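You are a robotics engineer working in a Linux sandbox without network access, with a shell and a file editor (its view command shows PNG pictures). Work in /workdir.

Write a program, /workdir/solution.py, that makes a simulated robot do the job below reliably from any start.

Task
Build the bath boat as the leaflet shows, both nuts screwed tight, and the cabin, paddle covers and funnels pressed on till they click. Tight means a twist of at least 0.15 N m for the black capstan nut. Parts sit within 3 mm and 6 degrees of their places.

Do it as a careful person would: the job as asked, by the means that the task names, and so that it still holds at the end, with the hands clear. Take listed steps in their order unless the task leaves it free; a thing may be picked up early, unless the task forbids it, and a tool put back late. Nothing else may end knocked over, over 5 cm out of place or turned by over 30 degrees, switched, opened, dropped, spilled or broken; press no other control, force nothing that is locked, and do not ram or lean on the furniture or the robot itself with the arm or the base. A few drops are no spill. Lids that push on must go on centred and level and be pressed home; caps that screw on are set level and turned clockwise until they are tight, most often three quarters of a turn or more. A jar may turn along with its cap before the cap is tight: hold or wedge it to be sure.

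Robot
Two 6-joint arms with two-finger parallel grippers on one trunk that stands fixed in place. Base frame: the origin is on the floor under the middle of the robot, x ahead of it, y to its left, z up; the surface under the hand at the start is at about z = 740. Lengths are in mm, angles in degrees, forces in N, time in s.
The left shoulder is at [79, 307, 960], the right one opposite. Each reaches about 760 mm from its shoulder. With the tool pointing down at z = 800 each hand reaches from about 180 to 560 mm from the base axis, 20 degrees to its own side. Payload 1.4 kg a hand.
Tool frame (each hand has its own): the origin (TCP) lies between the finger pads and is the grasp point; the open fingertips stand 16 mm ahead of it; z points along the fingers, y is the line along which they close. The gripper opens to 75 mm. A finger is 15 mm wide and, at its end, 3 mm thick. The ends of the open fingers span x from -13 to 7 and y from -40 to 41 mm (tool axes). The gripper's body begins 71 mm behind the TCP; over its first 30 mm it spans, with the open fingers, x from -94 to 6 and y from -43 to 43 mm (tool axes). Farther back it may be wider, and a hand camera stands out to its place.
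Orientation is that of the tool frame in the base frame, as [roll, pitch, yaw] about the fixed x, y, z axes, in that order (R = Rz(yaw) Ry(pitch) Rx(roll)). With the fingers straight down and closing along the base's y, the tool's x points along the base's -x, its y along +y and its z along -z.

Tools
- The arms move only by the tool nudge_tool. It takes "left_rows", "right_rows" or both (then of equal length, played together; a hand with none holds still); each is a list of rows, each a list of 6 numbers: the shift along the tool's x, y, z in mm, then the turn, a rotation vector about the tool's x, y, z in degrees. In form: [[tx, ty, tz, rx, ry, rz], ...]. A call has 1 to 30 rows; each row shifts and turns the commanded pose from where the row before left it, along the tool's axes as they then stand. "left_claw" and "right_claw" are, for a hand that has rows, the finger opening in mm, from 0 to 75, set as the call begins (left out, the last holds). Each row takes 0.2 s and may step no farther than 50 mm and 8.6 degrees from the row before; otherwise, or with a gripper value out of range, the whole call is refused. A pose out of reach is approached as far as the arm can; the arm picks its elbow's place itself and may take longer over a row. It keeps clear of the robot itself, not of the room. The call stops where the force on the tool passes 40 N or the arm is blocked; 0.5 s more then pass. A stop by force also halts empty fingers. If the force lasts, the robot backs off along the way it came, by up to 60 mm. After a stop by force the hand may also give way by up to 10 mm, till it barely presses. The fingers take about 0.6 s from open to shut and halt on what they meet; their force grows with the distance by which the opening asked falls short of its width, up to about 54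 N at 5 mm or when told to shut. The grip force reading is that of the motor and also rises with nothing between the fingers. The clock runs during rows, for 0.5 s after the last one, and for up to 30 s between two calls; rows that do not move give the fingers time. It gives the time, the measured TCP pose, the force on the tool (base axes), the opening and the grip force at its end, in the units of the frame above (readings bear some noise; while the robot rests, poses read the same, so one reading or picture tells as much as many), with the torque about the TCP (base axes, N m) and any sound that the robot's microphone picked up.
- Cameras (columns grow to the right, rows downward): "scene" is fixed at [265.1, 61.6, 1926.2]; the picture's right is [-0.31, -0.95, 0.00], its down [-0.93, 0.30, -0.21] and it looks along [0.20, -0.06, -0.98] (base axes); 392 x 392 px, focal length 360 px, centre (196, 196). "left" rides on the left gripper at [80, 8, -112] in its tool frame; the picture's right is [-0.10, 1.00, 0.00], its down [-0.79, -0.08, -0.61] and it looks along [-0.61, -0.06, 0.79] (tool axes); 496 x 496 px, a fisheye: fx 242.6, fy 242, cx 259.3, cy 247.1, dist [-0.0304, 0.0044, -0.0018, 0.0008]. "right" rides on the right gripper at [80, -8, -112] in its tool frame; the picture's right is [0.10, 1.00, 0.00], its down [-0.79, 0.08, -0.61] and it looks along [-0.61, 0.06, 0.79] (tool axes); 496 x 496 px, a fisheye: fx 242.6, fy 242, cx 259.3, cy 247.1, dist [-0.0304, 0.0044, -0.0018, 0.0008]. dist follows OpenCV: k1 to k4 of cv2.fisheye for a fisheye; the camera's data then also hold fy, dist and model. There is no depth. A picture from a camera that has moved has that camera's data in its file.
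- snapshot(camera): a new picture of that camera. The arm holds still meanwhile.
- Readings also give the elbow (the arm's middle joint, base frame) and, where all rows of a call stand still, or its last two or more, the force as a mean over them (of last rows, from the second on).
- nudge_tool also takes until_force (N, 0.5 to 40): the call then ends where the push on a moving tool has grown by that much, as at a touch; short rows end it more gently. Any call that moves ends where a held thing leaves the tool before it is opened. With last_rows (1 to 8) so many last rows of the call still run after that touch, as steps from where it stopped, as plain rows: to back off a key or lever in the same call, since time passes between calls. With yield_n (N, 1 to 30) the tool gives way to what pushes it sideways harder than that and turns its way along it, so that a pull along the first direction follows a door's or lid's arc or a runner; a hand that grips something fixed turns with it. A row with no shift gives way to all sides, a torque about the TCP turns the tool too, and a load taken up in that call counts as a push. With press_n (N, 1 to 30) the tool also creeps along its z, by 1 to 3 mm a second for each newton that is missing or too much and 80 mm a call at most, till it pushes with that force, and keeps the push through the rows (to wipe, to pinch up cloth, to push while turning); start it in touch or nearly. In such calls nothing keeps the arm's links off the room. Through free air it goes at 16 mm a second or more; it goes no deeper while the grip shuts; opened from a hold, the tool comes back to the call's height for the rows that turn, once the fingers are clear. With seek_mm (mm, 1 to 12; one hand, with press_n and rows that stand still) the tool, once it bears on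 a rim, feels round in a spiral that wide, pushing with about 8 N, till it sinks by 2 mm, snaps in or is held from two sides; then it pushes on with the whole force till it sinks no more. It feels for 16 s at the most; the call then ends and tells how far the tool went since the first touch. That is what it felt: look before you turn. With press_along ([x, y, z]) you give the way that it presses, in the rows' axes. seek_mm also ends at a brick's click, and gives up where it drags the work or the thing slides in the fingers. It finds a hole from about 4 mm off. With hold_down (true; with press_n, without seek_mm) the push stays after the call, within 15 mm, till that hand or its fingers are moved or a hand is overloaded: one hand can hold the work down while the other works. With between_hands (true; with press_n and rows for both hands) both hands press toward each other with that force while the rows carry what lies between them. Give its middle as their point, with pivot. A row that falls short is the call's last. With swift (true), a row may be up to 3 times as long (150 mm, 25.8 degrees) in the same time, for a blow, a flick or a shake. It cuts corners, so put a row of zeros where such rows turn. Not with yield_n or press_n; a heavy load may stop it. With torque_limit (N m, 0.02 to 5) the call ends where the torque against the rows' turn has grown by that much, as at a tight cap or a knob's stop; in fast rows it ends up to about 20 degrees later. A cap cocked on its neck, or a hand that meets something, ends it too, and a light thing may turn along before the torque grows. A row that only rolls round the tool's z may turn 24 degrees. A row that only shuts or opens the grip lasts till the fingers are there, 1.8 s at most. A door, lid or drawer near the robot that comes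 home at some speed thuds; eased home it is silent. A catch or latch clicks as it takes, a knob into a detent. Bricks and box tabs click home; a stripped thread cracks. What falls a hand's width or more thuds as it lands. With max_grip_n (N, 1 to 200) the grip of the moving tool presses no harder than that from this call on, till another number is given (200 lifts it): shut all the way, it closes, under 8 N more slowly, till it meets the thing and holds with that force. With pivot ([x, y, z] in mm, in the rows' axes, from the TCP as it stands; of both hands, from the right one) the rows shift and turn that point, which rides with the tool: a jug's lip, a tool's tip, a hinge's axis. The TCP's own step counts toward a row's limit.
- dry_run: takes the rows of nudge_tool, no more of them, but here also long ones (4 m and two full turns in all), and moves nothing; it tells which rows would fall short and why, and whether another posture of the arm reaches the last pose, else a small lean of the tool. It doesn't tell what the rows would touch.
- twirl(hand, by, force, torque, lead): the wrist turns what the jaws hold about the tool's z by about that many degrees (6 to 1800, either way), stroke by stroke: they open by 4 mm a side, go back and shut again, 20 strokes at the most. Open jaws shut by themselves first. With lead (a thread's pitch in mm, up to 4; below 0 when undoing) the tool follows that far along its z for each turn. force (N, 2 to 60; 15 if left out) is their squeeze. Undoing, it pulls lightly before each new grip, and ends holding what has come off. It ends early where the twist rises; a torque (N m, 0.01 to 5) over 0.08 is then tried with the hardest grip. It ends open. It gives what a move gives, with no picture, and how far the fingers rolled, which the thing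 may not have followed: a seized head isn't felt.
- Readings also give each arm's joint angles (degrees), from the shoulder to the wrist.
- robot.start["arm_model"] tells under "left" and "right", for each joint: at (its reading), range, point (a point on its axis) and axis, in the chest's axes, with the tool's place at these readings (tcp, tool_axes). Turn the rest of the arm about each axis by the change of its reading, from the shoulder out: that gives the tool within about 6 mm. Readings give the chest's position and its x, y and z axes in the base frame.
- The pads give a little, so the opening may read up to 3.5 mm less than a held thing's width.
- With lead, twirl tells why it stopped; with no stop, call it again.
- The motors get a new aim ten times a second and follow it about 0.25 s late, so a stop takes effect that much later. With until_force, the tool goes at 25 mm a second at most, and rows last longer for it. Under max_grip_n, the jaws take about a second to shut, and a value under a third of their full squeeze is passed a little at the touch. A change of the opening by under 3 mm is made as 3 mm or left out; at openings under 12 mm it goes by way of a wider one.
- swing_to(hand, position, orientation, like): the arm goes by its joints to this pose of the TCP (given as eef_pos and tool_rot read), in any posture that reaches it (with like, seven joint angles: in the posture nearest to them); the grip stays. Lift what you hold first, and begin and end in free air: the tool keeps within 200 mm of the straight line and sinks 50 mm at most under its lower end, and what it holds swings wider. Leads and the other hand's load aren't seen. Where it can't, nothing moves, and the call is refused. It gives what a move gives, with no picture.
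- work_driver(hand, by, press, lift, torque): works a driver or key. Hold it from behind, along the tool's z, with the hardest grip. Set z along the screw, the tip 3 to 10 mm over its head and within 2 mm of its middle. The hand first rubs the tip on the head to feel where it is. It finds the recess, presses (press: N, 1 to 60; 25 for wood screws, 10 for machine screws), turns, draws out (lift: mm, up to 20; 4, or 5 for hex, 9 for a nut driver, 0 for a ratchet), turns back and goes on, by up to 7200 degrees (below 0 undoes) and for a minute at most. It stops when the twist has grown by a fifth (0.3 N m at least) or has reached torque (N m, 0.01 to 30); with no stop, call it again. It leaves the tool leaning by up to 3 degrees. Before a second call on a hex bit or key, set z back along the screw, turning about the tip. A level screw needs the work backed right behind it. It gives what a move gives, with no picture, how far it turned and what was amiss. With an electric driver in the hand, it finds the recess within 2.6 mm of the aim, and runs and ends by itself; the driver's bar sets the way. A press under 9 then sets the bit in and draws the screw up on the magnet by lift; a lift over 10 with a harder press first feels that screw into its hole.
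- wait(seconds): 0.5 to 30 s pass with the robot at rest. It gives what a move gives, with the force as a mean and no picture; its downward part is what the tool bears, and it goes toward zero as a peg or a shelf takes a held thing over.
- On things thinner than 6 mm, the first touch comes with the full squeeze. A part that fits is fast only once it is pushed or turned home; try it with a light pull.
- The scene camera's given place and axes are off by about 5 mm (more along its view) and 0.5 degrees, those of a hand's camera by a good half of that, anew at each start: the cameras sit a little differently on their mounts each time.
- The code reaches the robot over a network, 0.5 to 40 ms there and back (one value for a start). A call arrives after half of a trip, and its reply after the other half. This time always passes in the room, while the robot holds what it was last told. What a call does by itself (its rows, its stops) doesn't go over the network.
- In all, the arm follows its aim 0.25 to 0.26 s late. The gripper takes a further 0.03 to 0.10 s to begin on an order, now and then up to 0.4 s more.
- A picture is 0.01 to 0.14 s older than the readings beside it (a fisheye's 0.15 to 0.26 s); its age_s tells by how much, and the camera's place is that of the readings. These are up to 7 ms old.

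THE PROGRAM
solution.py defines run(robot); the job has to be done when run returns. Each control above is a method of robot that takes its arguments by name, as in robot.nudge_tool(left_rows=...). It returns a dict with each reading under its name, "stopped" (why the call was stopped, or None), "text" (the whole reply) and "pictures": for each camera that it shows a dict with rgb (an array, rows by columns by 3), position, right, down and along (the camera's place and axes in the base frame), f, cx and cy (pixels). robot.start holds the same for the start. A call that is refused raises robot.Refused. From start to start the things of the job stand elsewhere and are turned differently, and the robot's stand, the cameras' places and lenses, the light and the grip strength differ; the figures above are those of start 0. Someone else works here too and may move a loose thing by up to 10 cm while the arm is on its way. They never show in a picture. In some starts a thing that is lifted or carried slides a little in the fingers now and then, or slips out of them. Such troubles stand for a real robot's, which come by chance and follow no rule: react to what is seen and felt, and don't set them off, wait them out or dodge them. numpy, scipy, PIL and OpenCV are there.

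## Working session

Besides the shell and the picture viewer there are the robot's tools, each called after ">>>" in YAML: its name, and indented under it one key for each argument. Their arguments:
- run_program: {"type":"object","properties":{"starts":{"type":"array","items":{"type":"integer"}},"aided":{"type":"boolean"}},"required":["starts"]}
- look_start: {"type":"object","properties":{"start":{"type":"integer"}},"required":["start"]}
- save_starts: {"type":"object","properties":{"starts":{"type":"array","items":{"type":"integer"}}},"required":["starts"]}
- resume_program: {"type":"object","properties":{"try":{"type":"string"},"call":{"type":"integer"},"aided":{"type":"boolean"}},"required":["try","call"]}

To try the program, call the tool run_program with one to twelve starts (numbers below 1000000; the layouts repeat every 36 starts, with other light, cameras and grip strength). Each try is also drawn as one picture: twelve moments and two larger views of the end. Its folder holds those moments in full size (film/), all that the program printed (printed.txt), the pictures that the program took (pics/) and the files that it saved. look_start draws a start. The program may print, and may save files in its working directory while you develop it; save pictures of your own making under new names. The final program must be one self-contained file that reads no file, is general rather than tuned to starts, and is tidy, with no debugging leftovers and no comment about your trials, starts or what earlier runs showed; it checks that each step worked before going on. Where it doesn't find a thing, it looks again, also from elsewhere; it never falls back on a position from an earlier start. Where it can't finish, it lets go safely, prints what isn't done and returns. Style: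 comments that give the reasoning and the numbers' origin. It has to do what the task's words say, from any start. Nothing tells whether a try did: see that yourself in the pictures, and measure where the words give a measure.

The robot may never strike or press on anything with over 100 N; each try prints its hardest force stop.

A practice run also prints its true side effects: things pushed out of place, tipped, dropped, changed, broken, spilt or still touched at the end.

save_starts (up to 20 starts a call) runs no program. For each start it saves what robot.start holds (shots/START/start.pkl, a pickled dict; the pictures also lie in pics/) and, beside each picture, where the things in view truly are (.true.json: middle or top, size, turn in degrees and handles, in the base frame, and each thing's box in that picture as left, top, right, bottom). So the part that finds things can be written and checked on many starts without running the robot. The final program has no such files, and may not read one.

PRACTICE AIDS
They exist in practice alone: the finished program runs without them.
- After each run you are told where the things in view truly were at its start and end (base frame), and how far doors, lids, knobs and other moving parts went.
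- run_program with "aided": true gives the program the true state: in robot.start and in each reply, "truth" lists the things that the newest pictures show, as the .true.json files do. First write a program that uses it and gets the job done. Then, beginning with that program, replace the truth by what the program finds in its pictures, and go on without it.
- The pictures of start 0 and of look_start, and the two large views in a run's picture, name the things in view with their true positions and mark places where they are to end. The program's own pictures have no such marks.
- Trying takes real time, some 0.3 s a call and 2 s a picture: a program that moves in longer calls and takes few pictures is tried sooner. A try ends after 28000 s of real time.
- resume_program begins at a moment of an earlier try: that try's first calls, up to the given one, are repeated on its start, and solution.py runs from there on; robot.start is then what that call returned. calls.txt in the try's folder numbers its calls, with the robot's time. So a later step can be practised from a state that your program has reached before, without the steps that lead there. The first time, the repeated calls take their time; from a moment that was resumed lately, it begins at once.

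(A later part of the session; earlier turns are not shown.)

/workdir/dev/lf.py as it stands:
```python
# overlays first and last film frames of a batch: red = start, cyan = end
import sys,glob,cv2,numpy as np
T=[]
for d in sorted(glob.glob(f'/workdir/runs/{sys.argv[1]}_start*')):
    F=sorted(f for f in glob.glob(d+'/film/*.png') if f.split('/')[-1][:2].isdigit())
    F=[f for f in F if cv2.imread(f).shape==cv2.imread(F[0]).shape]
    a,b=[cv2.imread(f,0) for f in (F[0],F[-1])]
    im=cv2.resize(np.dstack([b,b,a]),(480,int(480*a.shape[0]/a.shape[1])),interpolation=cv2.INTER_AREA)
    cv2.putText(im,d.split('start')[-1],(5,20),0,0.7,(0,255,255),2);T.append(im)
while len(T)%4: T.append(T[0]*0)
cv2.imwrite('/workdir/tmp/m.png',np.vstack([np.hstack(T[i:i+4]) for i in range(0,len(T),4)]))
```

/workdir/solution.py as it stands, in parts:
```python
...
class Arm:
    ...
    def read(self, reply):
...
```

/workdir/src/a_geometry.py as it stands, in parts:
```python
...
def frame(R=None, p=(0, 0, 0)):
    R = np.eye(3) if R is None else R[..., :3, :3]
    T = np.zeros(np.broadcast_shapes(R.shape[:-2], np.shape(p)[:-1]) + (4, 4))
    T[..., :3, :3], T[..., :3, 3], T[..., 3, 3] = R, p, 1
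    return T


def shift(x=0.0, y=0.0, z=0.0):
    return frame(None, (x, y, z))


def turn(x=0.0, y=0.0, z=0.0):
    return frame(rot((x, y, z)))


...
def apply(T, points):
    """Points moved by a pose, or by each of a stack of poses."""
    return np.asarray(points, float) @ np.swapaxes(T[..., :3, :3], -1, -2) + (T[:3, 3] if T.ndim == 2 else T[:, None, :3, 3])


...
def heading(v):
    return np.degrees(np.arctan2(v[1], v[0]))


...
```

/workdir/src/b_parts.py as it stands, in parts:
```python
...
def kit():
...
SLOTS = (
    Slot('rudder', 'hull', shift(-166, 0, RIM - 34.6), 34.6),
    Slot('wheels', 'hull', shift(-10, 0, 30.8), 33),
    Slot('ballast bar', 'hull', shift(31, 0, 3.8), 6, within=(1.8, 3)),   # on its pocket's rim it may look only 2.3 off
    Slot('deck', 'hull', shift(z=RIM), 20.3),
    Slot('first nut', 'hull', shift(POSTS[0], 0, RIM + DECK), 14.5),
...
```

>>> run_program:
  starts: [144,145,146,151,157,158,159,162,174,176]

```text
start 144: the program ran to its end; ended at 2599 s after 1273 calls; force stops 0; side effects: none; picture: runs/051_start144/film.png
truly, at the start (base frame, mm): blue boat hull middle [467.0, -81.0, 770.0], turned 124.0 degrees; steel ballast bar middle [298.0, -369.0, 750.0], turned 36.0 degrees; orange paddle wheels middle [536.0, -469.0, 774.0], turned -103.0 degrees; yellow rudder middle [629.0, -420.0, 745.0], turned -129.0 degrees; brown boat deck middle [650.0, -187.0, 751.0], turned -103.0 degrees; teal cabin roof middle [660.0, 94.0, 748.0], turned 66.0 degrees; cream wheelhouse middle [353.0, -483.0, 754.0], turned -149.0 degrees; white mast middle [541.0, -557.0, 787.0], turned -103.0 degrees; life ring middle [434.0, 200.0, 745.0], turned -47.0 degrees; black capstan nut middle [403.0, 111.0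, 749.0], turned 9.0 degrees; black capstan nut middle [570.0, 130.0, 749.0], turned 51.0 degrees; red paddle cover middle [512.0, 219.0, 749.0], turned -133.0 degrees; green paddle cover middle [637.0, 266.0, 749.0], turned -160.0 degrees; white boat cabin middle [397.0, -383.0, 760.0], turned -51.0 degrees; yellow boat funnel middle [654.0, -578.0, 751.0], turned -171.0 degrees; yellow boat funnel middle [504.0, -308.0, 751.0], turned 155.0 degrees
truly, at the end (base frame, mm): blue boat hull middle [385.0, 7.0, 770.0], turned 79.0 degrees; orange paddle wheels middle [386.0, 14.0, 771.0], turned -101.0 degrees; yellow rudder middle [356.0, -140.0, 769.0], turned 79.0 degrees; brown boat deck middle [388.0, 23.0, 791.0], turned 78.0 degrees; teal cabin roof middle [388.0, 19.0, 828.0], turned 78.0 degrees; cream wheelhouse middle [394.0, 50.0, 839.0], turned -11.0 degrees; white mast middle [411.0, 133.0, 825.0], turned 100.0 degrees; life ring middle [361.0, -102.0, 791.0], turned -15.0 degrees; black capstan nut middle [403.0, 96.0, 795.0], turned -162.0 degrees; black capstan nut middle [371.0, -61.0, 795.0], turned -119.0 degrees; red paddle cover middle [346.0, 22.0, 795.0], turned 78.0 degrees; green paddle cover middle [426.0, 5.0, 795.0], turned 78.0 degrees; white boat cabin middle [387.0, 17.0, 812.0], turned 78.0 degrees; yellow boat funnel middle [387.0, 15.0, 846.0], turned 67.0 degrees; yellow boat funnel middle [381.0, -12.0, 846.0], turned -63.0 degrees; wooden parts holder middle [527.0, -508.0, 758.0], turned -104.0 degrees
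Setback: stopped in row 8 (right hand): the held thing left the tool; the commanded pose is now the measured one.
Setback: the fingers missed the rudder.
Setback: the first nut is not where it was.
Setback: the first nut is not where it was.
Setback: the first nut is not where it was.
Setback: the first nut is nowhere to be seen.
Setback: the fingers missed the first nut.
Setback: the first nut is not where it was.
Setback: the first nut gets no nearer to its place.
Setback: the first nut is nowhere to be seen.
Setback: the boat is not where it was.
Setback: the second funnel has turned in the fingers.
The boat is built.

start 145: the program ran to its end; ended at 2078 s after 1055 calls; force stops 0; side effects: none; picture: runs/051_start145/film.png
truly, at the start (base frame, mm): blue boat hull middle [385.0, 164.0, 770.0], turned -86.0 degrees; steel ballast bar middle [221.0, 7.0, 750.0], turned -146.0 degrees; orange paddle wheels middle [476.0, -129.0, 774.0], turned -81.0 degrees; yellow rudder middle [221.0, -74.0, 745.0], turned -158.0 degrees; brown boat deck middle [530.0, 157.0, 751.0], turned -86.0 degrees; teal cabin roof middle [467.0, 406.0, 748.0], turned 114.0 degrees; cream wheelhouse middle [687.0, -92.0, 754.0], turned 116.0 degrees; white mast middle [514.0, -209.0, 787.0], turned -81.0 degrees; life ring middle [251.0, 345.0, 745.0], turned -79.0 degrees; black capstan nut middle [554.0, 525.0, 749.0], turned -124.0 degrees; black capstan nut middle [188.0, 394.0, 749.0], turned 22.0 degrees; red paddle cover middle [361.0, 496.0, 749.0], turned 116.0 degrees; green paddle cover middle [216.0, 157.0, 749.0], turned 54.0 degrees; white boat cabin middle [357.0, -137.0, 766.0], turned -115.0 degrees; yellow boat funnel middle [518.0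, -326.0, 751.0], turned 51.0 degrees; yellow boat funnel middle [353.0, -259.0, 751.0], turned 41.0 degrees
truly, at the end (base frame, mm): blue boat hull middle [390.0, 14.0, 770.0], turned -100.0 degrees; orange paddle wheels middle [389.0, 7.0, 771.0], turned -100.0 degrees; yellow rudder middle [415.0, 160.0, 769.0], turned 81.0 degrees; brown boat deck middle [387.0, -2.0, 791.0], turned -100.0 degrees; teal cabin roof middle [388.0, 2.0, 828.0], turned -98.0 degrees; cream wheelhouse middle [384.0, -30.0, 839.0], turned 171.0 degrees; white mast middle [368.0, -113.0, 825.0], turned 140.0 degrees; life ring middle [408.0, 122.0, 791.0], turned -98.0 degrees; black capstan nut middle [401.0, 82.0, 795.0], turned -159.0 degrees; black capstan nut middle [374.0, -76.0, 795.0], turned 79.0 degrees; red paddle cover middle [429.0, 0.0, 795.0], turned -100.0 degrees; green paddle cover middle [348.0, 14.0, 795.0], turned -100.0 degrees; white boat cabin middle [388.0, 3.0, 812.0], turned -100.0 degrees; yellow boat funnel middle [393.0, 33.0, 846.0], turned -70.0 degrees; yellow boat funnel middle [388.0, 5.0, 846.0], turned -41.0 degrees; wooden parts holder middle [482.0, -168.0, 758.0], turned -81.0 degrees
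Setback: the arm fell short.
Setback: the green cover is not where it was.
Setback: the arm fell short.
Setback: the arm fell short.
Setback: the green cover does not go on.
The boat is built.

start 146: the program ran to its end; ended at 1915 s after 937 calls; force stops 0; side effects: none; picture: runs/051_start146/film.png
truly, at the start (base frame, mm): blue boat hull middle [298.0, 32.0, 770.0], turned 83.0 degrees; steel ballast bar middle [295.0, -239.0, 750.0], turned 156.0 degrees; orange paddle wheels middle [403.0, -301.0, 774.0], turned -93.0 degrees; yellow rudder middle [465.0, -172.0, 745.0], turned -102.0 degrees; brown boat deck middle [502.0, 30.0, 751.0], turned 85.0 degrees; teal cabin roof middle [226.0, 281.0, 748.0], turned -69.0 degrees; white mast middle [424.0, -386.0, 787.0], turned -93.0 degrees; life ring middle [233.0, 451.0, 745.0], turned 153.0 degrees; black capstan nut middle [410.0, 78.0, 749.0], turned -145.0 degrees; black capstan nut middle [207.0, 375.0, 749.0], turned 167.0 degrees; red paddle cover middle [509.0, 277.0, 749.0], turned 116.0 degrees; green paddle cover middle [400.0, 362.0, 749.0], turned 101.0 degrees; white boat cabin middle [262.0, -391.0, 760.0], turned 108.0 degrees; yellow boat funnel middle [335.0, -496.0, 751.0], turned 49.0 degrees; yellow boat funnel middle [399.0, -131.0, 751.0], turned -143.0 degrees; wooden parts holder middle [401.0, -340.0, 758.0], turned -93.0 degrees
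truly, at the end (base frame, mm): blue boat hull middle [383.0, -6.0, 770.0], turned 93.0 degrees; orange paddle wheels middle [381.0, 1.0, 771.0], turned -87.0 degrees; yellow rudder middle [390.0, -154.0, 769.0], turned 92.0 degrees; brown boat deck middle [381.0, 12.0, 791.0], turned 93.0 degrees; teal cabin roof middle [382.0, 7.0, 828.0], turned 92.0 degrees; cream wheelhouse middle [382.0, 39.0, 839.0], turned 2.0 degrees; white mast middle [376.0, 124.0, 825.0], turned -41.0 degrees; life ring middle [388.0, -115.0, 791.0], turned -24.0 degrees; black capstan nut middle [386.0, -75.0, 795.0], turned 13.0 degrees; black capstan nut middle [379.0, 85.0, 795.0], turned -113.0 degrees; red paddle cover middle [341.0, 0.0, 795.0], turned 92.0 degrees; green paddle cover middle [423.0, 3.0, 795.0], turned 93.0 degrees; white boat cabin middle [382.0, 6.0, 812.0], turned 93.0 degrees; yellow boat funnel middle [382.0, 4.0, 846.0], turned 69.0 degrees; yellow boat funnel middle [383.0, -24.0, 846.0], turned 63.0 degrees; wooden parts holder middle [403.0, -342.0, 758.0], turned -92.0 degrees
The boat is built.

start 151: the program ran to its end; ended at 2219 s after 1099 calls; force stops 0; side effects: none; picture: runs/051_start151/film.png
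truly, at the start (base frame, mm): blue boat hull middle [478.0, 74.0, 770.0], turned -94.0 degrees; steel ballast bar middle [371.0, 19.0, 750.0], turned -149.0 degrees; orange paddle wheels middle [531.0, -217.0, 774.0], turned -89.0 degrees; yellow rudder middle [308.0, 51.0, 745.0], turned -160.0 degrees; brown boat deck middle [599.0, 1.0, 751.0], turned 101.0 degrees; teal cabin roof middle [611.0, 332.0, 748.0], turned -176.0 degrees; cream wheelhouse middle [719.0, -247.0, 754.0], turned -95.0 degrees; white mast middle [558.0, -300.0, 787.0], turned -89.0 degrees; life ring middle [418.0, 585.0, 745.0], turned 66.0 degrees; black capstan nut middle [397.0, 193.0, 749.0], turned 40.0 degrees; black capstan nut middle [330.0, 167.0, 749.0], turned 136.0 degrees; red paddle cover middle [399.0, 468.0, 749.0], turned 136.0 degrees; green paddle cover middle [314.0, 246.0, 749.0], turned 78.0 degrees; white boat cabin middle [349.0, -190.0, 760.0], turned 154.0 degrees; yellow boat funnel middle [394.0, -336.0, 751.0], turned -146.0 degrees; yellow boat funnel middle [401.0, -46.0, 751.0], turned -100.0 degrees
truly, at the end (base frame, mm): blue boat hull middle [407.0, -5.0, 770.0], turned -84.0 degrees; orange paddle wheels middle [406.0, -12.0, 771.0], turned -83.0 degrees; yellow rudder middle [390.0, 142.0, 769.0], turned 96.0 degrees; brown boat deck middle [408.0, -22.0, 791.0], turned -84.0 degrees; teal cabin roof middle [408.0, -17.0, 828.0], turned -82.0 degrees; cream wheelhouse middle [413.0, -49.0, 839.0], turned 8.0 degrees; white mast middle [420.0, -133.0, 825.0], turned -66.0 degrees; life ring middle [395.0, 104.0, 791.0], turned -18.0 degrees; black capstan nut middle [416.0, -95.0, 795.0], turned 28.0 degrees; black capstan nut middle [399.0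, 64.0, 795.0], turned -52.0 degrees; red paddle cover middle [447.0, -7.0, 795.0], turned -84.0 degrees; green paddle cover middle [366.0, -16.0, 795.0], turned -84.0 degrees; white boat cabin middle [407.0, -16.0, 812.0], turned -84.0 degrees; yellow boat funnel middle [407.0, -14.0, 846.0], turned -84.0 degrees; yellow boat funnel middle [404.0, 14.0, 846.0], turned 66.0 degrees; wooden parts holder middle [533.0, -255.0, 758.0], turned -89.0 degrees
Setback: a finger has come down on top of the cabin.
Setback: the first funnel does not sit right.
Setback: the boat lies in the way to the wheelhouse.
The boat is built.

start 157: the program ran to its end; ended at 1915 s after 957 calls; force stops 0; side effects: none; picture: runs/051_start157/film.png
truly, at the start (base frame, mm): blue boat hull middle [411.0, 108.0, 770.0], turned -92.0 degrees; steel ballast bar middle [314.0, -76.0, 750.0], turned -107.0 degrees; orange paddle wheels middle [563.0, -241.0, 774.0], turned -83.0 degrees; yellow rudder middle [325.0, 13.0, 745.0], turned -39.0 degrees; brown boat deck middle [533.0, 24.0, 751.0], turned 97.0 degrees; teal cabin roof middle [586.0, 368.0, 748.0], turned -105.0 degrees; cream wheelhouse middle [434.0, -273.0, 754.0], turned -120.0 degrees; white mast middle [598.0, -322.0, 787.0], turned -83.0 degrees; life ring middle [388.0, 368.0, 745.0], turned -173.0 degrees; black capstan nut middle [374.0, 481.0, 749.0], turned -156.0 degrees; black capstan nut middle [483.0, 386.0, 749.0], turned 148.0 degrees; red paddle cover middle [262.0, 231.0, 749.0], turned 174.0 degrees; green paddle cover middle [276.0, 434.0, 749.0], turned -151.0 degrees; white boat cabin middle [400.0, -201.0, 760.0], turned 15.0 degrees; yellow boat funnel middle [287.0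, 159.0, 751.0], turned 112.0 degrees; yellow boat funnel middle [710.0, -226.0, 751.0], turned -88.0 degrees
truly, at the end (base frame, mm): blue boat hull middle [407.0, 27.0, 770.0], turned -91.0 degrees; orange paddle wheels middle [409.0, 19.0, 771.0], turned -90.0 degrees; yellow rudder middle [409.0, 175.0, 769.0], turned 89.0 degrees; brown boat deck middle [407.0, 9.0, 791.0], turned -91.0 degrees; teal cabin roof middle [407.0, 14.0, 828.0], turned -92.0 degrees; cream wheelhouse middle [406.0, -18.0, 839.0], turned -1.0 degrees; white mast middle [407.0, -103.0, 825.0], turned -65.0 degrees; life ring middle [408.0, 136.0, 791.0], turned -173.0 degrees; black capstan nut middle [408.0, 96.0, 795.0], turned -110.0 degrees; black capstan nut middle [406.0, -64.0, 795.0], turned 84.0 degrees; red paddle cover middle [448.0, 19.0, 795.0], turned -91.0 degrees; green paddle cover middle [367.0, 19.0, 795.0], turned -90.0 degrees; white boat cabin middle [407.0, 15.0, 812.0], turned -91.0 degrees; yellow boat funnel middle [408.0, 45.0, 846.0], turned 68.0 degrees; yellow boat funnel middle [407.0, 17.0, 846.0], turned -131.0 degrees; wooden parts holder middle [570.0, -280.0, 758.0], turned -82.0 degrees
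The boat is built.

start 158: the program ran to its end; ended at 1785 s after 882 calls; force stops 0; side effects: none; picture: runs/051_start158/film.png
truly, at the start (base frame, mm): blue boat hull middle [387.0, -62.0, 770.0], turned -94.0 degrees; steel ballast bar middle [372.0, -325.0, 750.0], turned -150.0 degrees; orange paddle wheels middle [510.0, -315.0, 774.0], turned -86.0 degrees; yellow rudder middle [299.0, -299.0, 745.0], turned 115.0 degrees; brown boat deck middle [501.0, -68.0, 751.0], turned -91.0 degrees; teal cabin roof middle [550.0, 289.0, 748.0], turned 175.0 degrees; cream wheelhouse middle [316.0, -546.0, 754.0], turned -9.0 degrees; white mast middle [540.0, -397.0, 787.0], turned -86.0 degrees; life ring middle [290.0, -27.0, 745.0], turned -155.0 degrees; black capstan nut middle [710.0, 188.0, 749.0], turned 169.0 degrees; black capstan nut middle [350.0, 296.0, 749.0], turned 129.0 degrees; red paddle cover middle [490.0, 186.0, 749.0], turned -71.0 degrees; green paddle cover middle [362.0, 174.0, 749.0], turned -104.0 degrees; white boat cabin middle [471.0, -556.0, 760.0], turned -69.0 degrees; yellow boat funnel middle [271.0, -236.0, 751.0], turned -82.0 degrees; yellow boat funnel middle [386.0, -407.0, 751.0], turned 153.0 degrees
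truly, at the end (base frame, mm): blue boat hull middle [396.0, -19.0, 770.0], turned -93.0 degrees; orange paddle wheels middle [395.0, -25.0, 771.0], turned -93.0 degrees; yellow rudder middle [403.0, 130.0, 769.0], turned 87.0 degrees; brown boat deck middle [395.0, -35.0, 791.0], turned -93.0 degrees; teal cabin roof middle [396.0, -31.0, 828.0], turned -92.0 degrees; cream wheelhouse middle [395.0, -62.0, 839.0], turned 177.0 degrees; white mast middle [390.0, -147.0, 825.0], turned -69.0 degrees; life ring middle [402.0, 92.0, 791.0], turned 22.0 degrees; black capstan nut middle [400.0, 50.0, 795.0], turned 104.0 degrees; black capstan nut middle [392.0, -110.0, 795.0], turned 53.0 degrees; red paddle cover middle [436.0, -27.0, 795.0], turned -93.0 degrees; green paddle cover middle [355.0, -23.0, 795.0], turned -92.0 degrees; white boat cabin middle [395.0, -29.0, 812.0], turned -93.0 degrees; yellow boat funnel middle [397.0, 1.0, 846.0], turned -72.0 degrees; yellow boat funnel middle [395.0, -27.0, 846.0], turned -72.0 degrees; wooden parts holder middle [512.0, -354.0, 758.0], turned -87.0 degrees
The boat is built.

start 159: the program ran to its end; ended at 2206 s after 1145 calls; force stops 0; side effects: none; picture: runs/051_start159/film.png
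truly, at the start (base frame, mm): blue boat hull middle [501.0, 54.0, 770.0], turned -98.0 degrees; steel ballast bar middle [365.0, -208.0, 750.0], turned 37.0 degrees; orange paddle wheels middle [504.0, -297.0, 774.0], turned -85.0 degrees; yellow rudder middle [636.0, -355.0, 745.0], turned 38.0 degrees; brown boat deck middle [587.0, -40.0, 751.0], turned -100.0 degrees; teal cabin roof middle [472.0, 462.0, 748.0], turned 113.0 degrees; cream wheelhouse middle [363.0, -472.0, 754.0], turned -121.0 degrees; white mast middle [536.0, -380.0, 787.0], turned -85.0 degrees; life ring middle [402.0, 204.0, 745.0], turned 99.0 degrees; black capstan nut middle [679.0, 218.0, 749.0], turned -113.0 degrees; black capstan nut middle [384.0, 140.0, 749.0], turned 96.0 degrees; red paddle cover middle [432.0, 294.0, 749.0], turned 148.0 degrees; green paddle cover middle [325.0, 70.0, 749.0], turned -168.0 degrees; white boat cabin middle [413.0, 56.0, 760.0], turned -98.0 degrees; yellow boat funnel middle [406.0, -68.0, 751.0], turned -174.0 degrees; yellow boat funnel middle [375.0, -126.0, 751.0], turned 98.0 degrees
truly, at the end (base frame, mm): blue boat hull middle [407.0, -12.0, 770.0], turned -92.0 degrees; orange paddle wheels middle [406.0, -19.0, 771.0], turned -92.0 degrees; yellow rudder middle [413.0, 136.0, 769.0], turned 88.0 degrees; brown boat deck middle [406.0, -29.0, 791.0], turned -92.0 degrees; teal cabin roof middle [407.0, -24.0, 828.0], turned -92.0 degrees; cream wheelhouse middle [406.0, -56.0, 839.0], turned 89.0 degrees; white mast middle [402.0, -141.0, 825.0], turned -38.0 degrees; life ring middle [411.0, 99.0, 791.0], turned -103.0 degrees; black capstan nut middle [409.0, 57.0, 795.0], turned -58.0 degrees; black capstan nut middle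 [404.0, -103.0, 795.0], turned 70.0 degrees; red paddle cover middle [448.0, -21.0, 795.0], turned -92.0 degrees; green paddle cover middle [366.0, -18.0, 795.0], turned -92.0 degrees; white boat cabin middle [407.0, -23.0, 812.0], turned -92.0 degrees; yellow boat funnel middle [407.0, -21.0, 846.0], turned -74.0 degrees; yellow boat funnel middle [408.0, 7.0, 846.0], turned -42.0 degrees; wooden parts holder middle [507.0, -338.0, 758.0], turned -86.0 degrees
Setback: stopped in row 5 (left hand): the held thing left the tool; the commanded pose is now the measured one.
Setback: the cabin is not where it was.
The boat is built.

start 162: the program ran to its end; ended at 1843 s after 925 calls; force stops 0; side effects: none; picture: runs/051_start162/film.png
truly, at the start (base frame, mm): blue boat hull middle [396.0, -113.0, 770.0], turned -97.0 degrees; steel ballast bar middle [325.0, -315.0, 750.0], turned -65.0 degrees; orange paddle wheels middle [418.0, -404.0, 774.0], turned -98.0 degrees; yellow rudder middle [354.0, -591.0, 745.0], turned -169.0 degrees; brown boat deck middle [530.0, -86.0, 751.0], turned -102.0 degrees; teal cabin roof middle [644.0, 237.0, 748.0], turned -80.0 degrees; cream wheelhouse middle [226.0, -358.0, 754.0], turned 96.0 degrees; white mast middle [431.0, -491.0, 787.0], turned -98.0 degrees; life ring middle [306.0, 203.0, 745.0], turned -68.0 degrees; black capstan nut middle [389.0, 122.0, 749.0], turned 155.0 degrees; black capstan nut middle [282.0, 56.0, 749.0], turned -81.0 degrees; red paddle cover middle [425.0, 186.0, 749.0], turned 9.0 degrees; green paddle cover middle [272.0, 121.0, 749.0], turned 162.0 degrees; white boat cabin middle [567.0, -459.0, 760.0], turned -144.0 degrees; yellow boat funnel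 middle [308.0, -109.0, 751.0], turned -172.0 degrees; yellow boat funnel middle [283.0, -170.0, 751.0], turned -1.0 degrees
truly, at the end (base frame, mm): blue boat hull middle [408.0, -110.0, 770.0], turned -93.0 degrees; orange paddle wheels middle [407.0, -117.0, 771.0], turned -92.0 degrees; yellow rudder middle [415.0, 38.0, 769.0], turned 87.0 degrees; brown boat deck middle [407.0, -128.0, 791.0], turned -93.0 degrees; teal cabin roof middle [408.0, -122.0, 828.0], turned -92.0 degrees; cream wheelhouse middle [407.0, -154.0, 839.0], turned -2.0 degrees; white mast middle [402.0, -240.0, 825.0], turned 66.0 degrees; life ring middle [412.0, 0.0, 791.0], turned -62.0 degrees; black capstan nut middle [404.0, -201.0, 795.0], turned -20.0 degrees; black capstan nut middle [412.0, -41.0, 795.0], turned -48.0 degrees; red paddle cover middle [448.0, -120.0, 795.0], turned -94.0 degrees; green paddle cover middle [367.0, -116.0, 795.0], turned -93.0 degrees; white boat cabin middle [407.0, -122.0, 812.0], turned -93.0 degrees; yellow boat funnel middle [409.0, -92.0, 846.0], turned -73.0 degrees; yellow boat funnel middle [408.0, -120.0, 846.0], turned -84.0 degrees; wooden parts holder middle [412.0, -443.0, 758.0], turned -98.0 degrees
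Setback: the ballast bar is not where it was.
Setback: a finger has come down on top of the green cover.
The boat is built.

start 174: the program ran to its end; ended at 1980 s after 982 calls; force stops 0; side effects: none; picture: runs/051_start174/film.png
truly, at the start (base frame, mm): blue boat hull middle [365.0, 173.0, 770.0], turned -81.0 degrees; steel ballast bar middle [305.0, -169.0, 750.0], turned 92.0 degrees; orange paddle wheels middle [417.0, -62.0, 774.0], turned -84.0 degrees; yellow rudder middle [298.0, -74.0, 745.0], turned 123.0 degrees; brown boat deck middle [534.0, 120.0, 751.0], turned -71.0 degrees; teal cabin roof middle [473.0, 363.0, 748.0], turned -147.0 degrees; cream wheelhouse middle [321.0, -5.0, 754.0], turned -162.0 degrees; white mast middle [451.0, -144.0, 787.0], turned -84.0 degrees; life ring middle [214.0, 290.0, 745.0], turned -72.0 degrees; black capstan nut middle [344.0, 487.0, 749.0], turned 120.0 degrees; black capstan nut middle [392.0, 624.0, 749.0], turned -95.0 degrees; red paddle cover middle [161.0, 516.0, 749.0], turned -63.0 degrees; green paddle cover middle [248.0, 441.0, 749.0], turned 51.0 degrees; white boat cabin middle [251.0, 65.0, 760.0], turned 3.0 degrees; yellow boat funnel middle [260.0, 161.0, 751.0], turned 75.0 degrees; yellow boat funnel middle [385.0, -235.0, 751.0], turned 126.0 degrees
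truly, at the end (base frame, mm): blue boat hull middle [392.0, 146.0, 770.0], turned 123.0 degrees; orange paddle wheels middle [388.0, 152.0, 771.0], turned -58.0 degrees; yellow rudder middle [472.0, 21.0, 769.0], turned 121.0 degrees; brown boat deck middle [383.0, 161.0, 791.0], turned 122.0 degrees; teal cabin roof middle [384.0, 157.0, 828.0], turned 124.0 degrees; cream wheelhouse middle [366.0, 184.0, 839.0], turned -146.0 degrees; white mast middle [323.0, 255.0, 825.0], turned 109.0 degrees; life ring middle [451.0, 54.0, 791.0], turned 141.0 degrees; black capstan nut middle [429.0, 88.0, 795.0], turned -110.0 degrees; black capstan nut middle [343.0, 223.0, 795.0], turned -116.0 degrees; red paddle cover middle [353.0, 131.0, 795.0], turned 121.0 degrees; green paddle cover middle [422.0, 174.0, 795.0], turned 123.0 degrees; white boat cabin middle [386.0, 156.0, 812.0], turned 122.0 degrees; yellow boat funnel middle [402.0, 130.0, 846.0], turned 50.0 degrees; yellow boat funnel middle [387.0, 154.0, 846.0], turned 93.0 degrees; wooden parts holder middle [422.0, -102.0, 758.0], turned -84.0 degrees
Setback: the fingers missed the cabin.
Setback: the wheelhouse is not where it was.
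Setback: the mast does not sit right.
The boat is built.

start 176: the program ran to its end; ended at 3007 s after 1426 calls; force stops 0; side effects: none; picture: runs/051_start176/film.png
truly, at the start (base frame, mm): blue boat hull middle [517.0, 132.0, 770.0], turned -75.0 degrees; steel ballast bar middle [413.0, -215.0, 750.0], turned -6.0 degrees; orange paddle wheels middle [527.0, -179.0, 774.0], turned -78.0 degrees; yellow rudder middle [347.0, -120.0, 745.0], turned 151.0 degrees; brown boat deck middle [618.0, 179.0, 751.0], turned -79.0 degrees; teal cabin roof middle [405.0, 569.0, 748.0], turned 113.0 degrees; cream wheelhouse middle [404.0, -57.0, 754.0], turned -61.0 degrees; white mast middle [569.0, -256.0, 787.0], turned -78.0 degrees; life ring middle [277.0, 262.0, 745.0], turned -60.0 degrees; black capstan nut middle [494.0, 374.0, 749.0], turned -131.0 degrees; black capstan nut middle [333.0, 354.0, 749.0], turned 33.0 degrees; red paddle cover middle [426.0, 376.0, 749.0], turned -79.0 degrees; green paddle cover middle [332.0, 169.0, 749.0], turned 89.0 degrees; white boat cabin middle [776.0, -187.0, 760.0], turned 97.0 degrees; yellow boat funnel middle [412.0, 29.0, 751.0], turned -86.0 degrees; yellow boat funnel middle [686.0, -32.0, 751.0], turned 175.0 degrees
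truly, at the end (base frame, mm): blue boat hull middle [416.0, 4.0, 770.0], turned -78.0 degrees; orange paddle wheels middle [418.0, -3.0, 771.0], turned -78.0 degrees; yellow rudder middle [385.0, 149.0, 769.0], turned 103.0 degrees; brown boat deck middle [420.0, -13.0, 791.0], turned -78.0 degrees; teal cabin roof middle [418.0, -9.0, 828.0], turned -79.0 degrees; cream wheelhouse middle [425.0, -40.0, 839.0], turned 11.0 degrees; white mast middle [444.0, -122.0, 825.0], turned 109.0 degrees; life ring middle [394.0, 111.0, 791.0], turned 62.0 degrees; black capstan nut middle [401.0, 71.0, 795.0], turned 138.0 degrees; black capstan nut middle [436.0, -85.0, 795.0], turned 168.0 degrees; red paddle cover middle [457.0, 5.0, 795.0], turned -77.0 degrees; green paddle cover middle [378.0, -12.0, 795.0], turned -77.0 degrees; white boat cabin middle [418.0, -7.0, 812.0], turned -78.0 degrees; yellow boat funnel middle [418.0, -5.0, 846.0], turned -66.0 degrees; yellow boat funnel middle [412.0, 22.0, 846.0], turned -42.0 degrees; wooden parts holder middle [515.0, -223.0, 758.0], turned -65.0 degrees
Setback: the cabin is not where it was.
Setback: the cabin is not where it was.
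Setback: the cabin is nowhere to be seen.
Setback: the cabin is not where it was.
Setback: the cabin is nowhere to be seen.
Setback: the cabin is not where it was.
Setback: the cabin is nowhere to be seen.
Setback: a finger has come down on top of the first funnel.
The boat is built.
```

```bash
cd /workdir/dev; python3 lf.py 051; cp ../tmp/m.png ../tmp/lf051.png; cat > chk.py <<'E'
from tools import *
# order: hull wheels rudder deck roof wheelhouse mast ring nut nut red green cabin funnel funnel (x y z yaw)
D={144:"385 7 770 79 386 14 771 -101 356 -140 769 79 388 23 791 78 388 19 828 78 394 50 839 -11 411 133 825 100 361 -102 791 -15 403 96 795 -162 371 -61 795 -119 346 22 795 78 426 5 795 78 387 17 812 78 387 15 846 67 381 -12 846 -63",
145:"390 14 770 -100 389 7 771 -100 415 160 769 81 387 -2 791 -100 388 2 828 -98 384 -30 839 171 368 -113 825 140 408 122 791 -98 401 82 795 -159 374 -76 795 79 429 0 795 -100 348 14 795 -100 388 3 812 -100 393 33 846 -70 388 5 846 -41",
146:"383 -6 770 93 381 1 771 -87 390 -154 769 92 381 12 791 93 382 7 828 92 382 39 839 2 376 124 825 -41 388 -115 791 -24 386 -75 795 13 379 85 795 -113 341 0 795 92 423 3 795 93 382 6 812 93 382 4 846 69 383 -24 846 63",
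151:"407 -5 770 -84 406 -12 771 -83 390 142 769 96 408 -22 791 -84 408 -17 828 -82 413 -49 839 8 420 -133 825 -66 395 104 791 -18 416 -95 795 28 399 64 795 -52 447 -7 795 -84 366 -16 795 -84 407 -16 812 -84 407 -14 846 -84 404 14 846 66",
157:"407 27 770 -91 409 19 771 -90 409 175 769 89 407 9 791 -91 407 14 828 -92 406 -18 839 -1 407 -103 825 -65 408 136 791 -173 408 96 795 -110 406 -64 795 84 448 19 795 -91 367 19 795 -90 407 15 812 -91 408 45 846 68 407 17 846 -131",
158:"396 -19 770 -93 395 -25 771 -93 403 130 769 87 395 -35 791 -93 396 -31 828 -92 395 -62 839 177 390 -147 825 -69 402 92 791 22 400 50 795 104 392 -110 795 53 436 -27 795 -93 355 -23 795 -92 395 -29 812 -93 397 1 846 -72 395 -27 846 -72",
159:"407 -12 770 -92 406 -19 771 -92 413 136 769 88 406 -29 791 -92 407 -24 828 -92 406 -56 839 89 402 -141 825 -38 411 99 791 -103 409 57 795 -58 404 -103 795 70 448 -21 795 -92 366 -18 795 -92 407 -23 812 -92 407 -21 846 -74 408 7 846 -42",
162:"408 -110 770 -93 407 -117 771 -92 415 38 769 87 407 -128 791 -93 408 -122 828 -92 407 -154 839 -2 402 -240 825 66 412 0 791 -62 404 -201 795 -20 412 -41 795 -48 448 -120 795 -94 367 -116 795 -93 407 -122 812 -93 409 -92 846 -73 408 -120 846 -84",
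174:"392 146 770 123 388 152 771 -58 472 21 769 121 383 161 791 122 384 157 828 124 366 184 839 -146 323 255 825 109 451 54 791 141 429 88 795 -110 343 223 795 -116 353 131 795 121 422 174 795 123 386 156 812 122 402 130 846 50 387 154 846 93",
176:"416 4 770 -78 418 -3 771 -78 385 149 769 103 420 -13 791 -78 418 -9 828 -79 425 -40 839 11 444 -122 825 109 394 111 791 62 401 71 795 138 436 -85 795 168 457 5 795 -77 378 -12 795 -77 418 -7 812 -78 418 -5 846 -66 412 22 846 -42"}
N='hull wheels rudder deck roof wheelhouse mast ring nut nut red green cabin funnel funnel'.split()
P={t.name:t for t in kit()};S={'hull':np.eye(4)}
for s in SLOTS: S[s.part]=S[s.base]@s.T
for k,v in D.items():
    A=np.array(v.split(),float).reshape(-1,4);best=None
    for d in np.arange(-.5,.51,.1):   # the hull's turn is given to a whole degree
        H=frame(turn(z=A[0,3]+d),A[0,:3])@shift(*-P['hull'].shape.middle);E=[]
        for n,a in zip(N[1:],A[1:]):
            e,m=min((np.linalg.norm(a[:3]-apply(H@S[m],P[m].shape.middle)),m) for m in S if n in m.split());f=P[m].folds
            E.append((e,abs((a[3]-A[0,3]-heading(S[m][:,0])*(n!='red')+180/f)%(360/f)-180/f) if f else 0,m))
        if best is None or sum(e[0]**2 for e in E)<sum(e[0]**2 for e in best): best=E
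    w=max(best);print(k,f'worst {w[0]:.1f} mm ({w[2]}), {max(e[1] for e in best):.0f} deg')
E
OMP_NUM_THREADS=1 python3 chk.py; ls ../runs/051_start144/pics | wc -l; ls ../runs/051_start144/pics | sed -n '1,3p;$p'
```

```text
144 worst 2.4 mm (life ring), 1 deg
145 worst 1.6 mm (wheelhouse), 2 deg
146 worst 1.8 mm (deck), 1 deg
151 worst 1.8 mm (wheels), 2 deg
157 worst 2.3 mm (wheels), 1 deg
158 worst 1.6 mm (wheelhouse), 1 deg
159 worst 1.1 mm (life ring), 1 deg
162 worst 1.4 mm (deck), 1 deg
174 worst 2.5 mm (wheelhouse), 2 deg
176 worst 1.5 mm (roof), 1 deg
846
000_left.json
000_left.png
000_right.json
994_left.png
```

View /workdir/tmp/lf051.png

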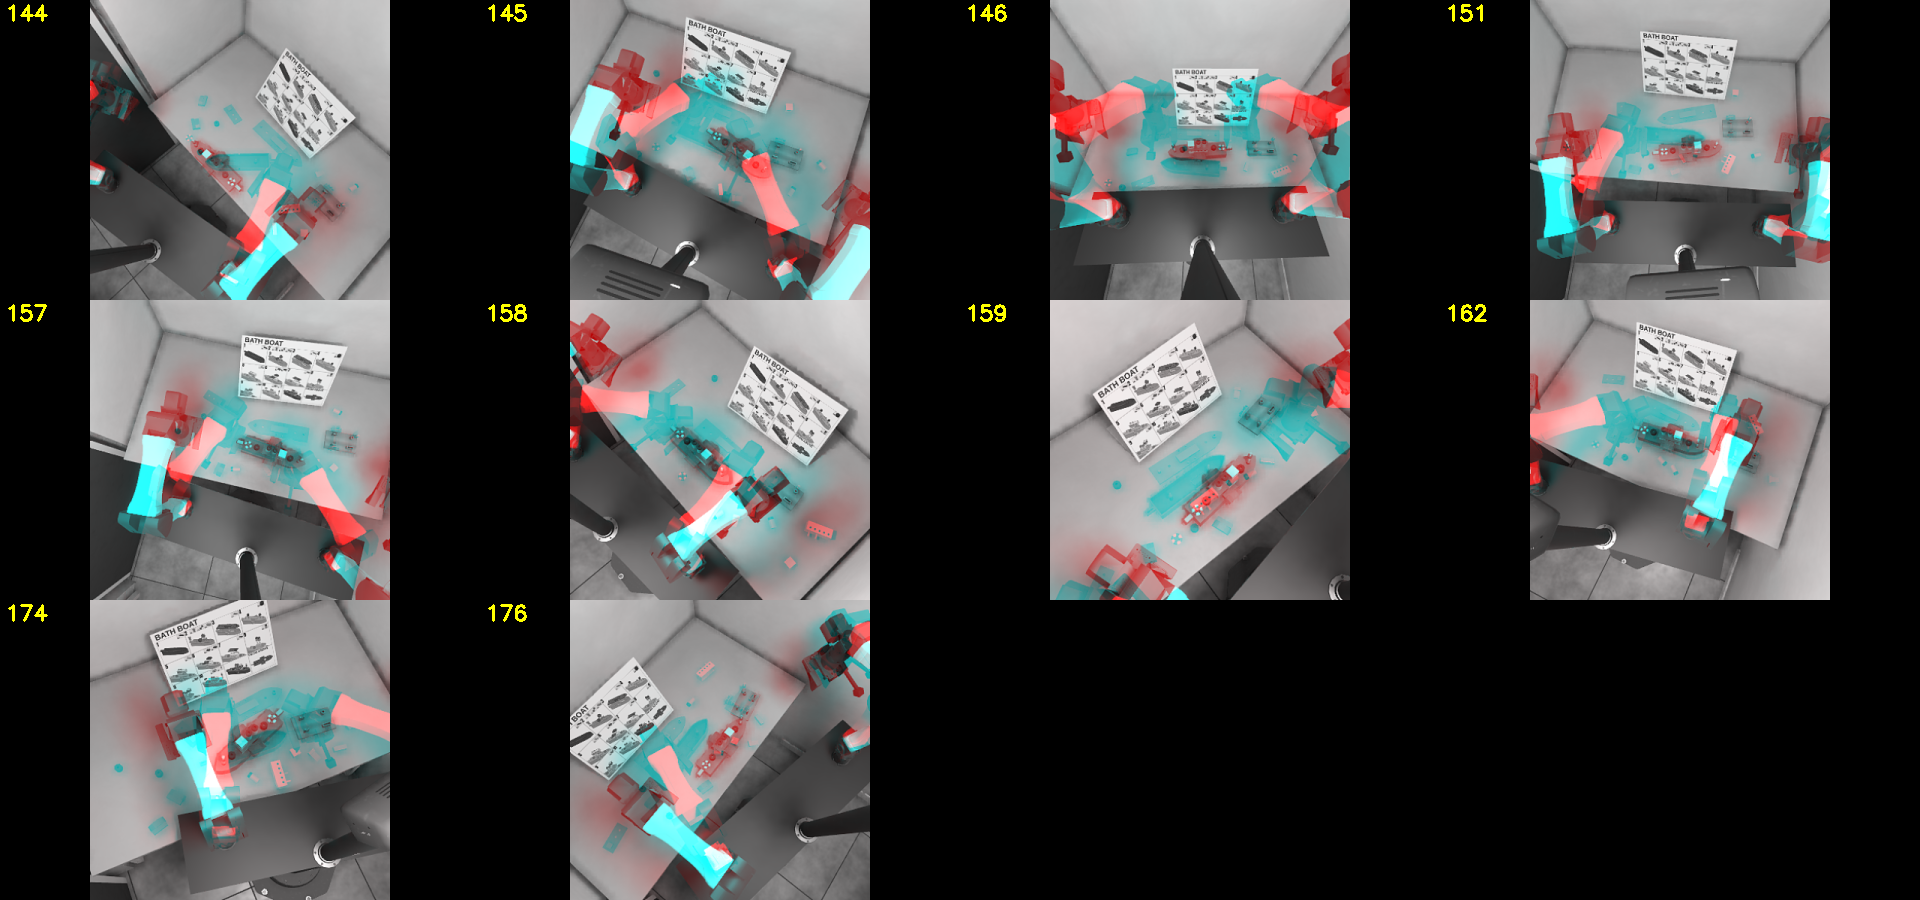

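View /workdir/runs/051_start144/film.png

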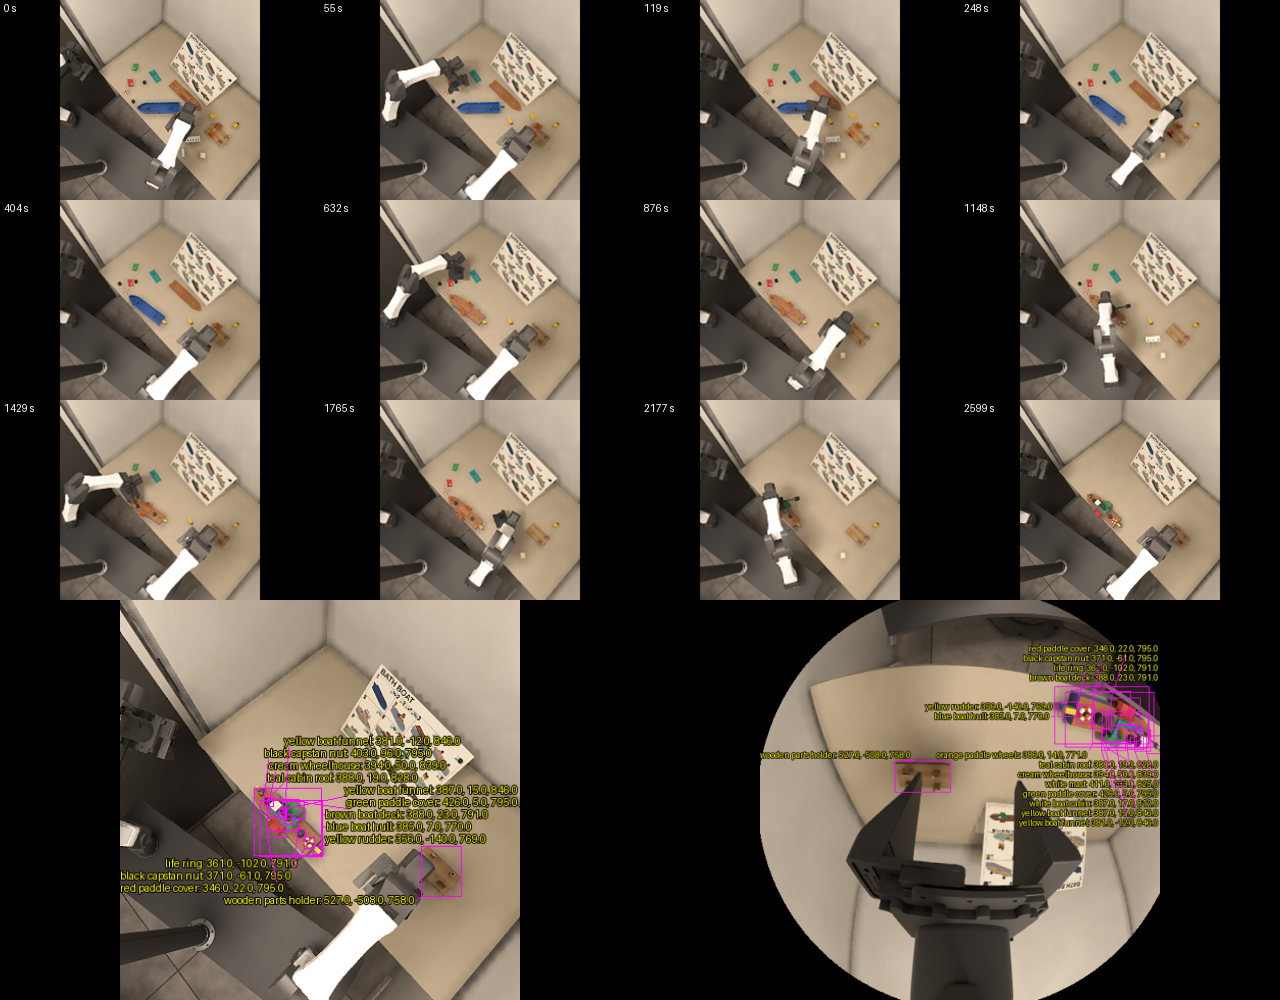

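```bash
cd /workdir && cmp solution.py tmp/solution_051.py && echo same_as_validated && wc -l solution.py && python3 -c "import ast;ast.parse(open('solution.py').read());print('parses')" && grep -nE "open\(|pickle|truth|np\.load|imread|imwrite|\.save\(" solution.py | head -20; grep -niE "start [0-9]+|trial|earlier run|debug|TODO" solution.py | head; ls
```

```text
same_as_validated
2718 solution.py
parses
dev
looks.pkl
pics
runs
shots
solution.py
src
start0
tmp
```

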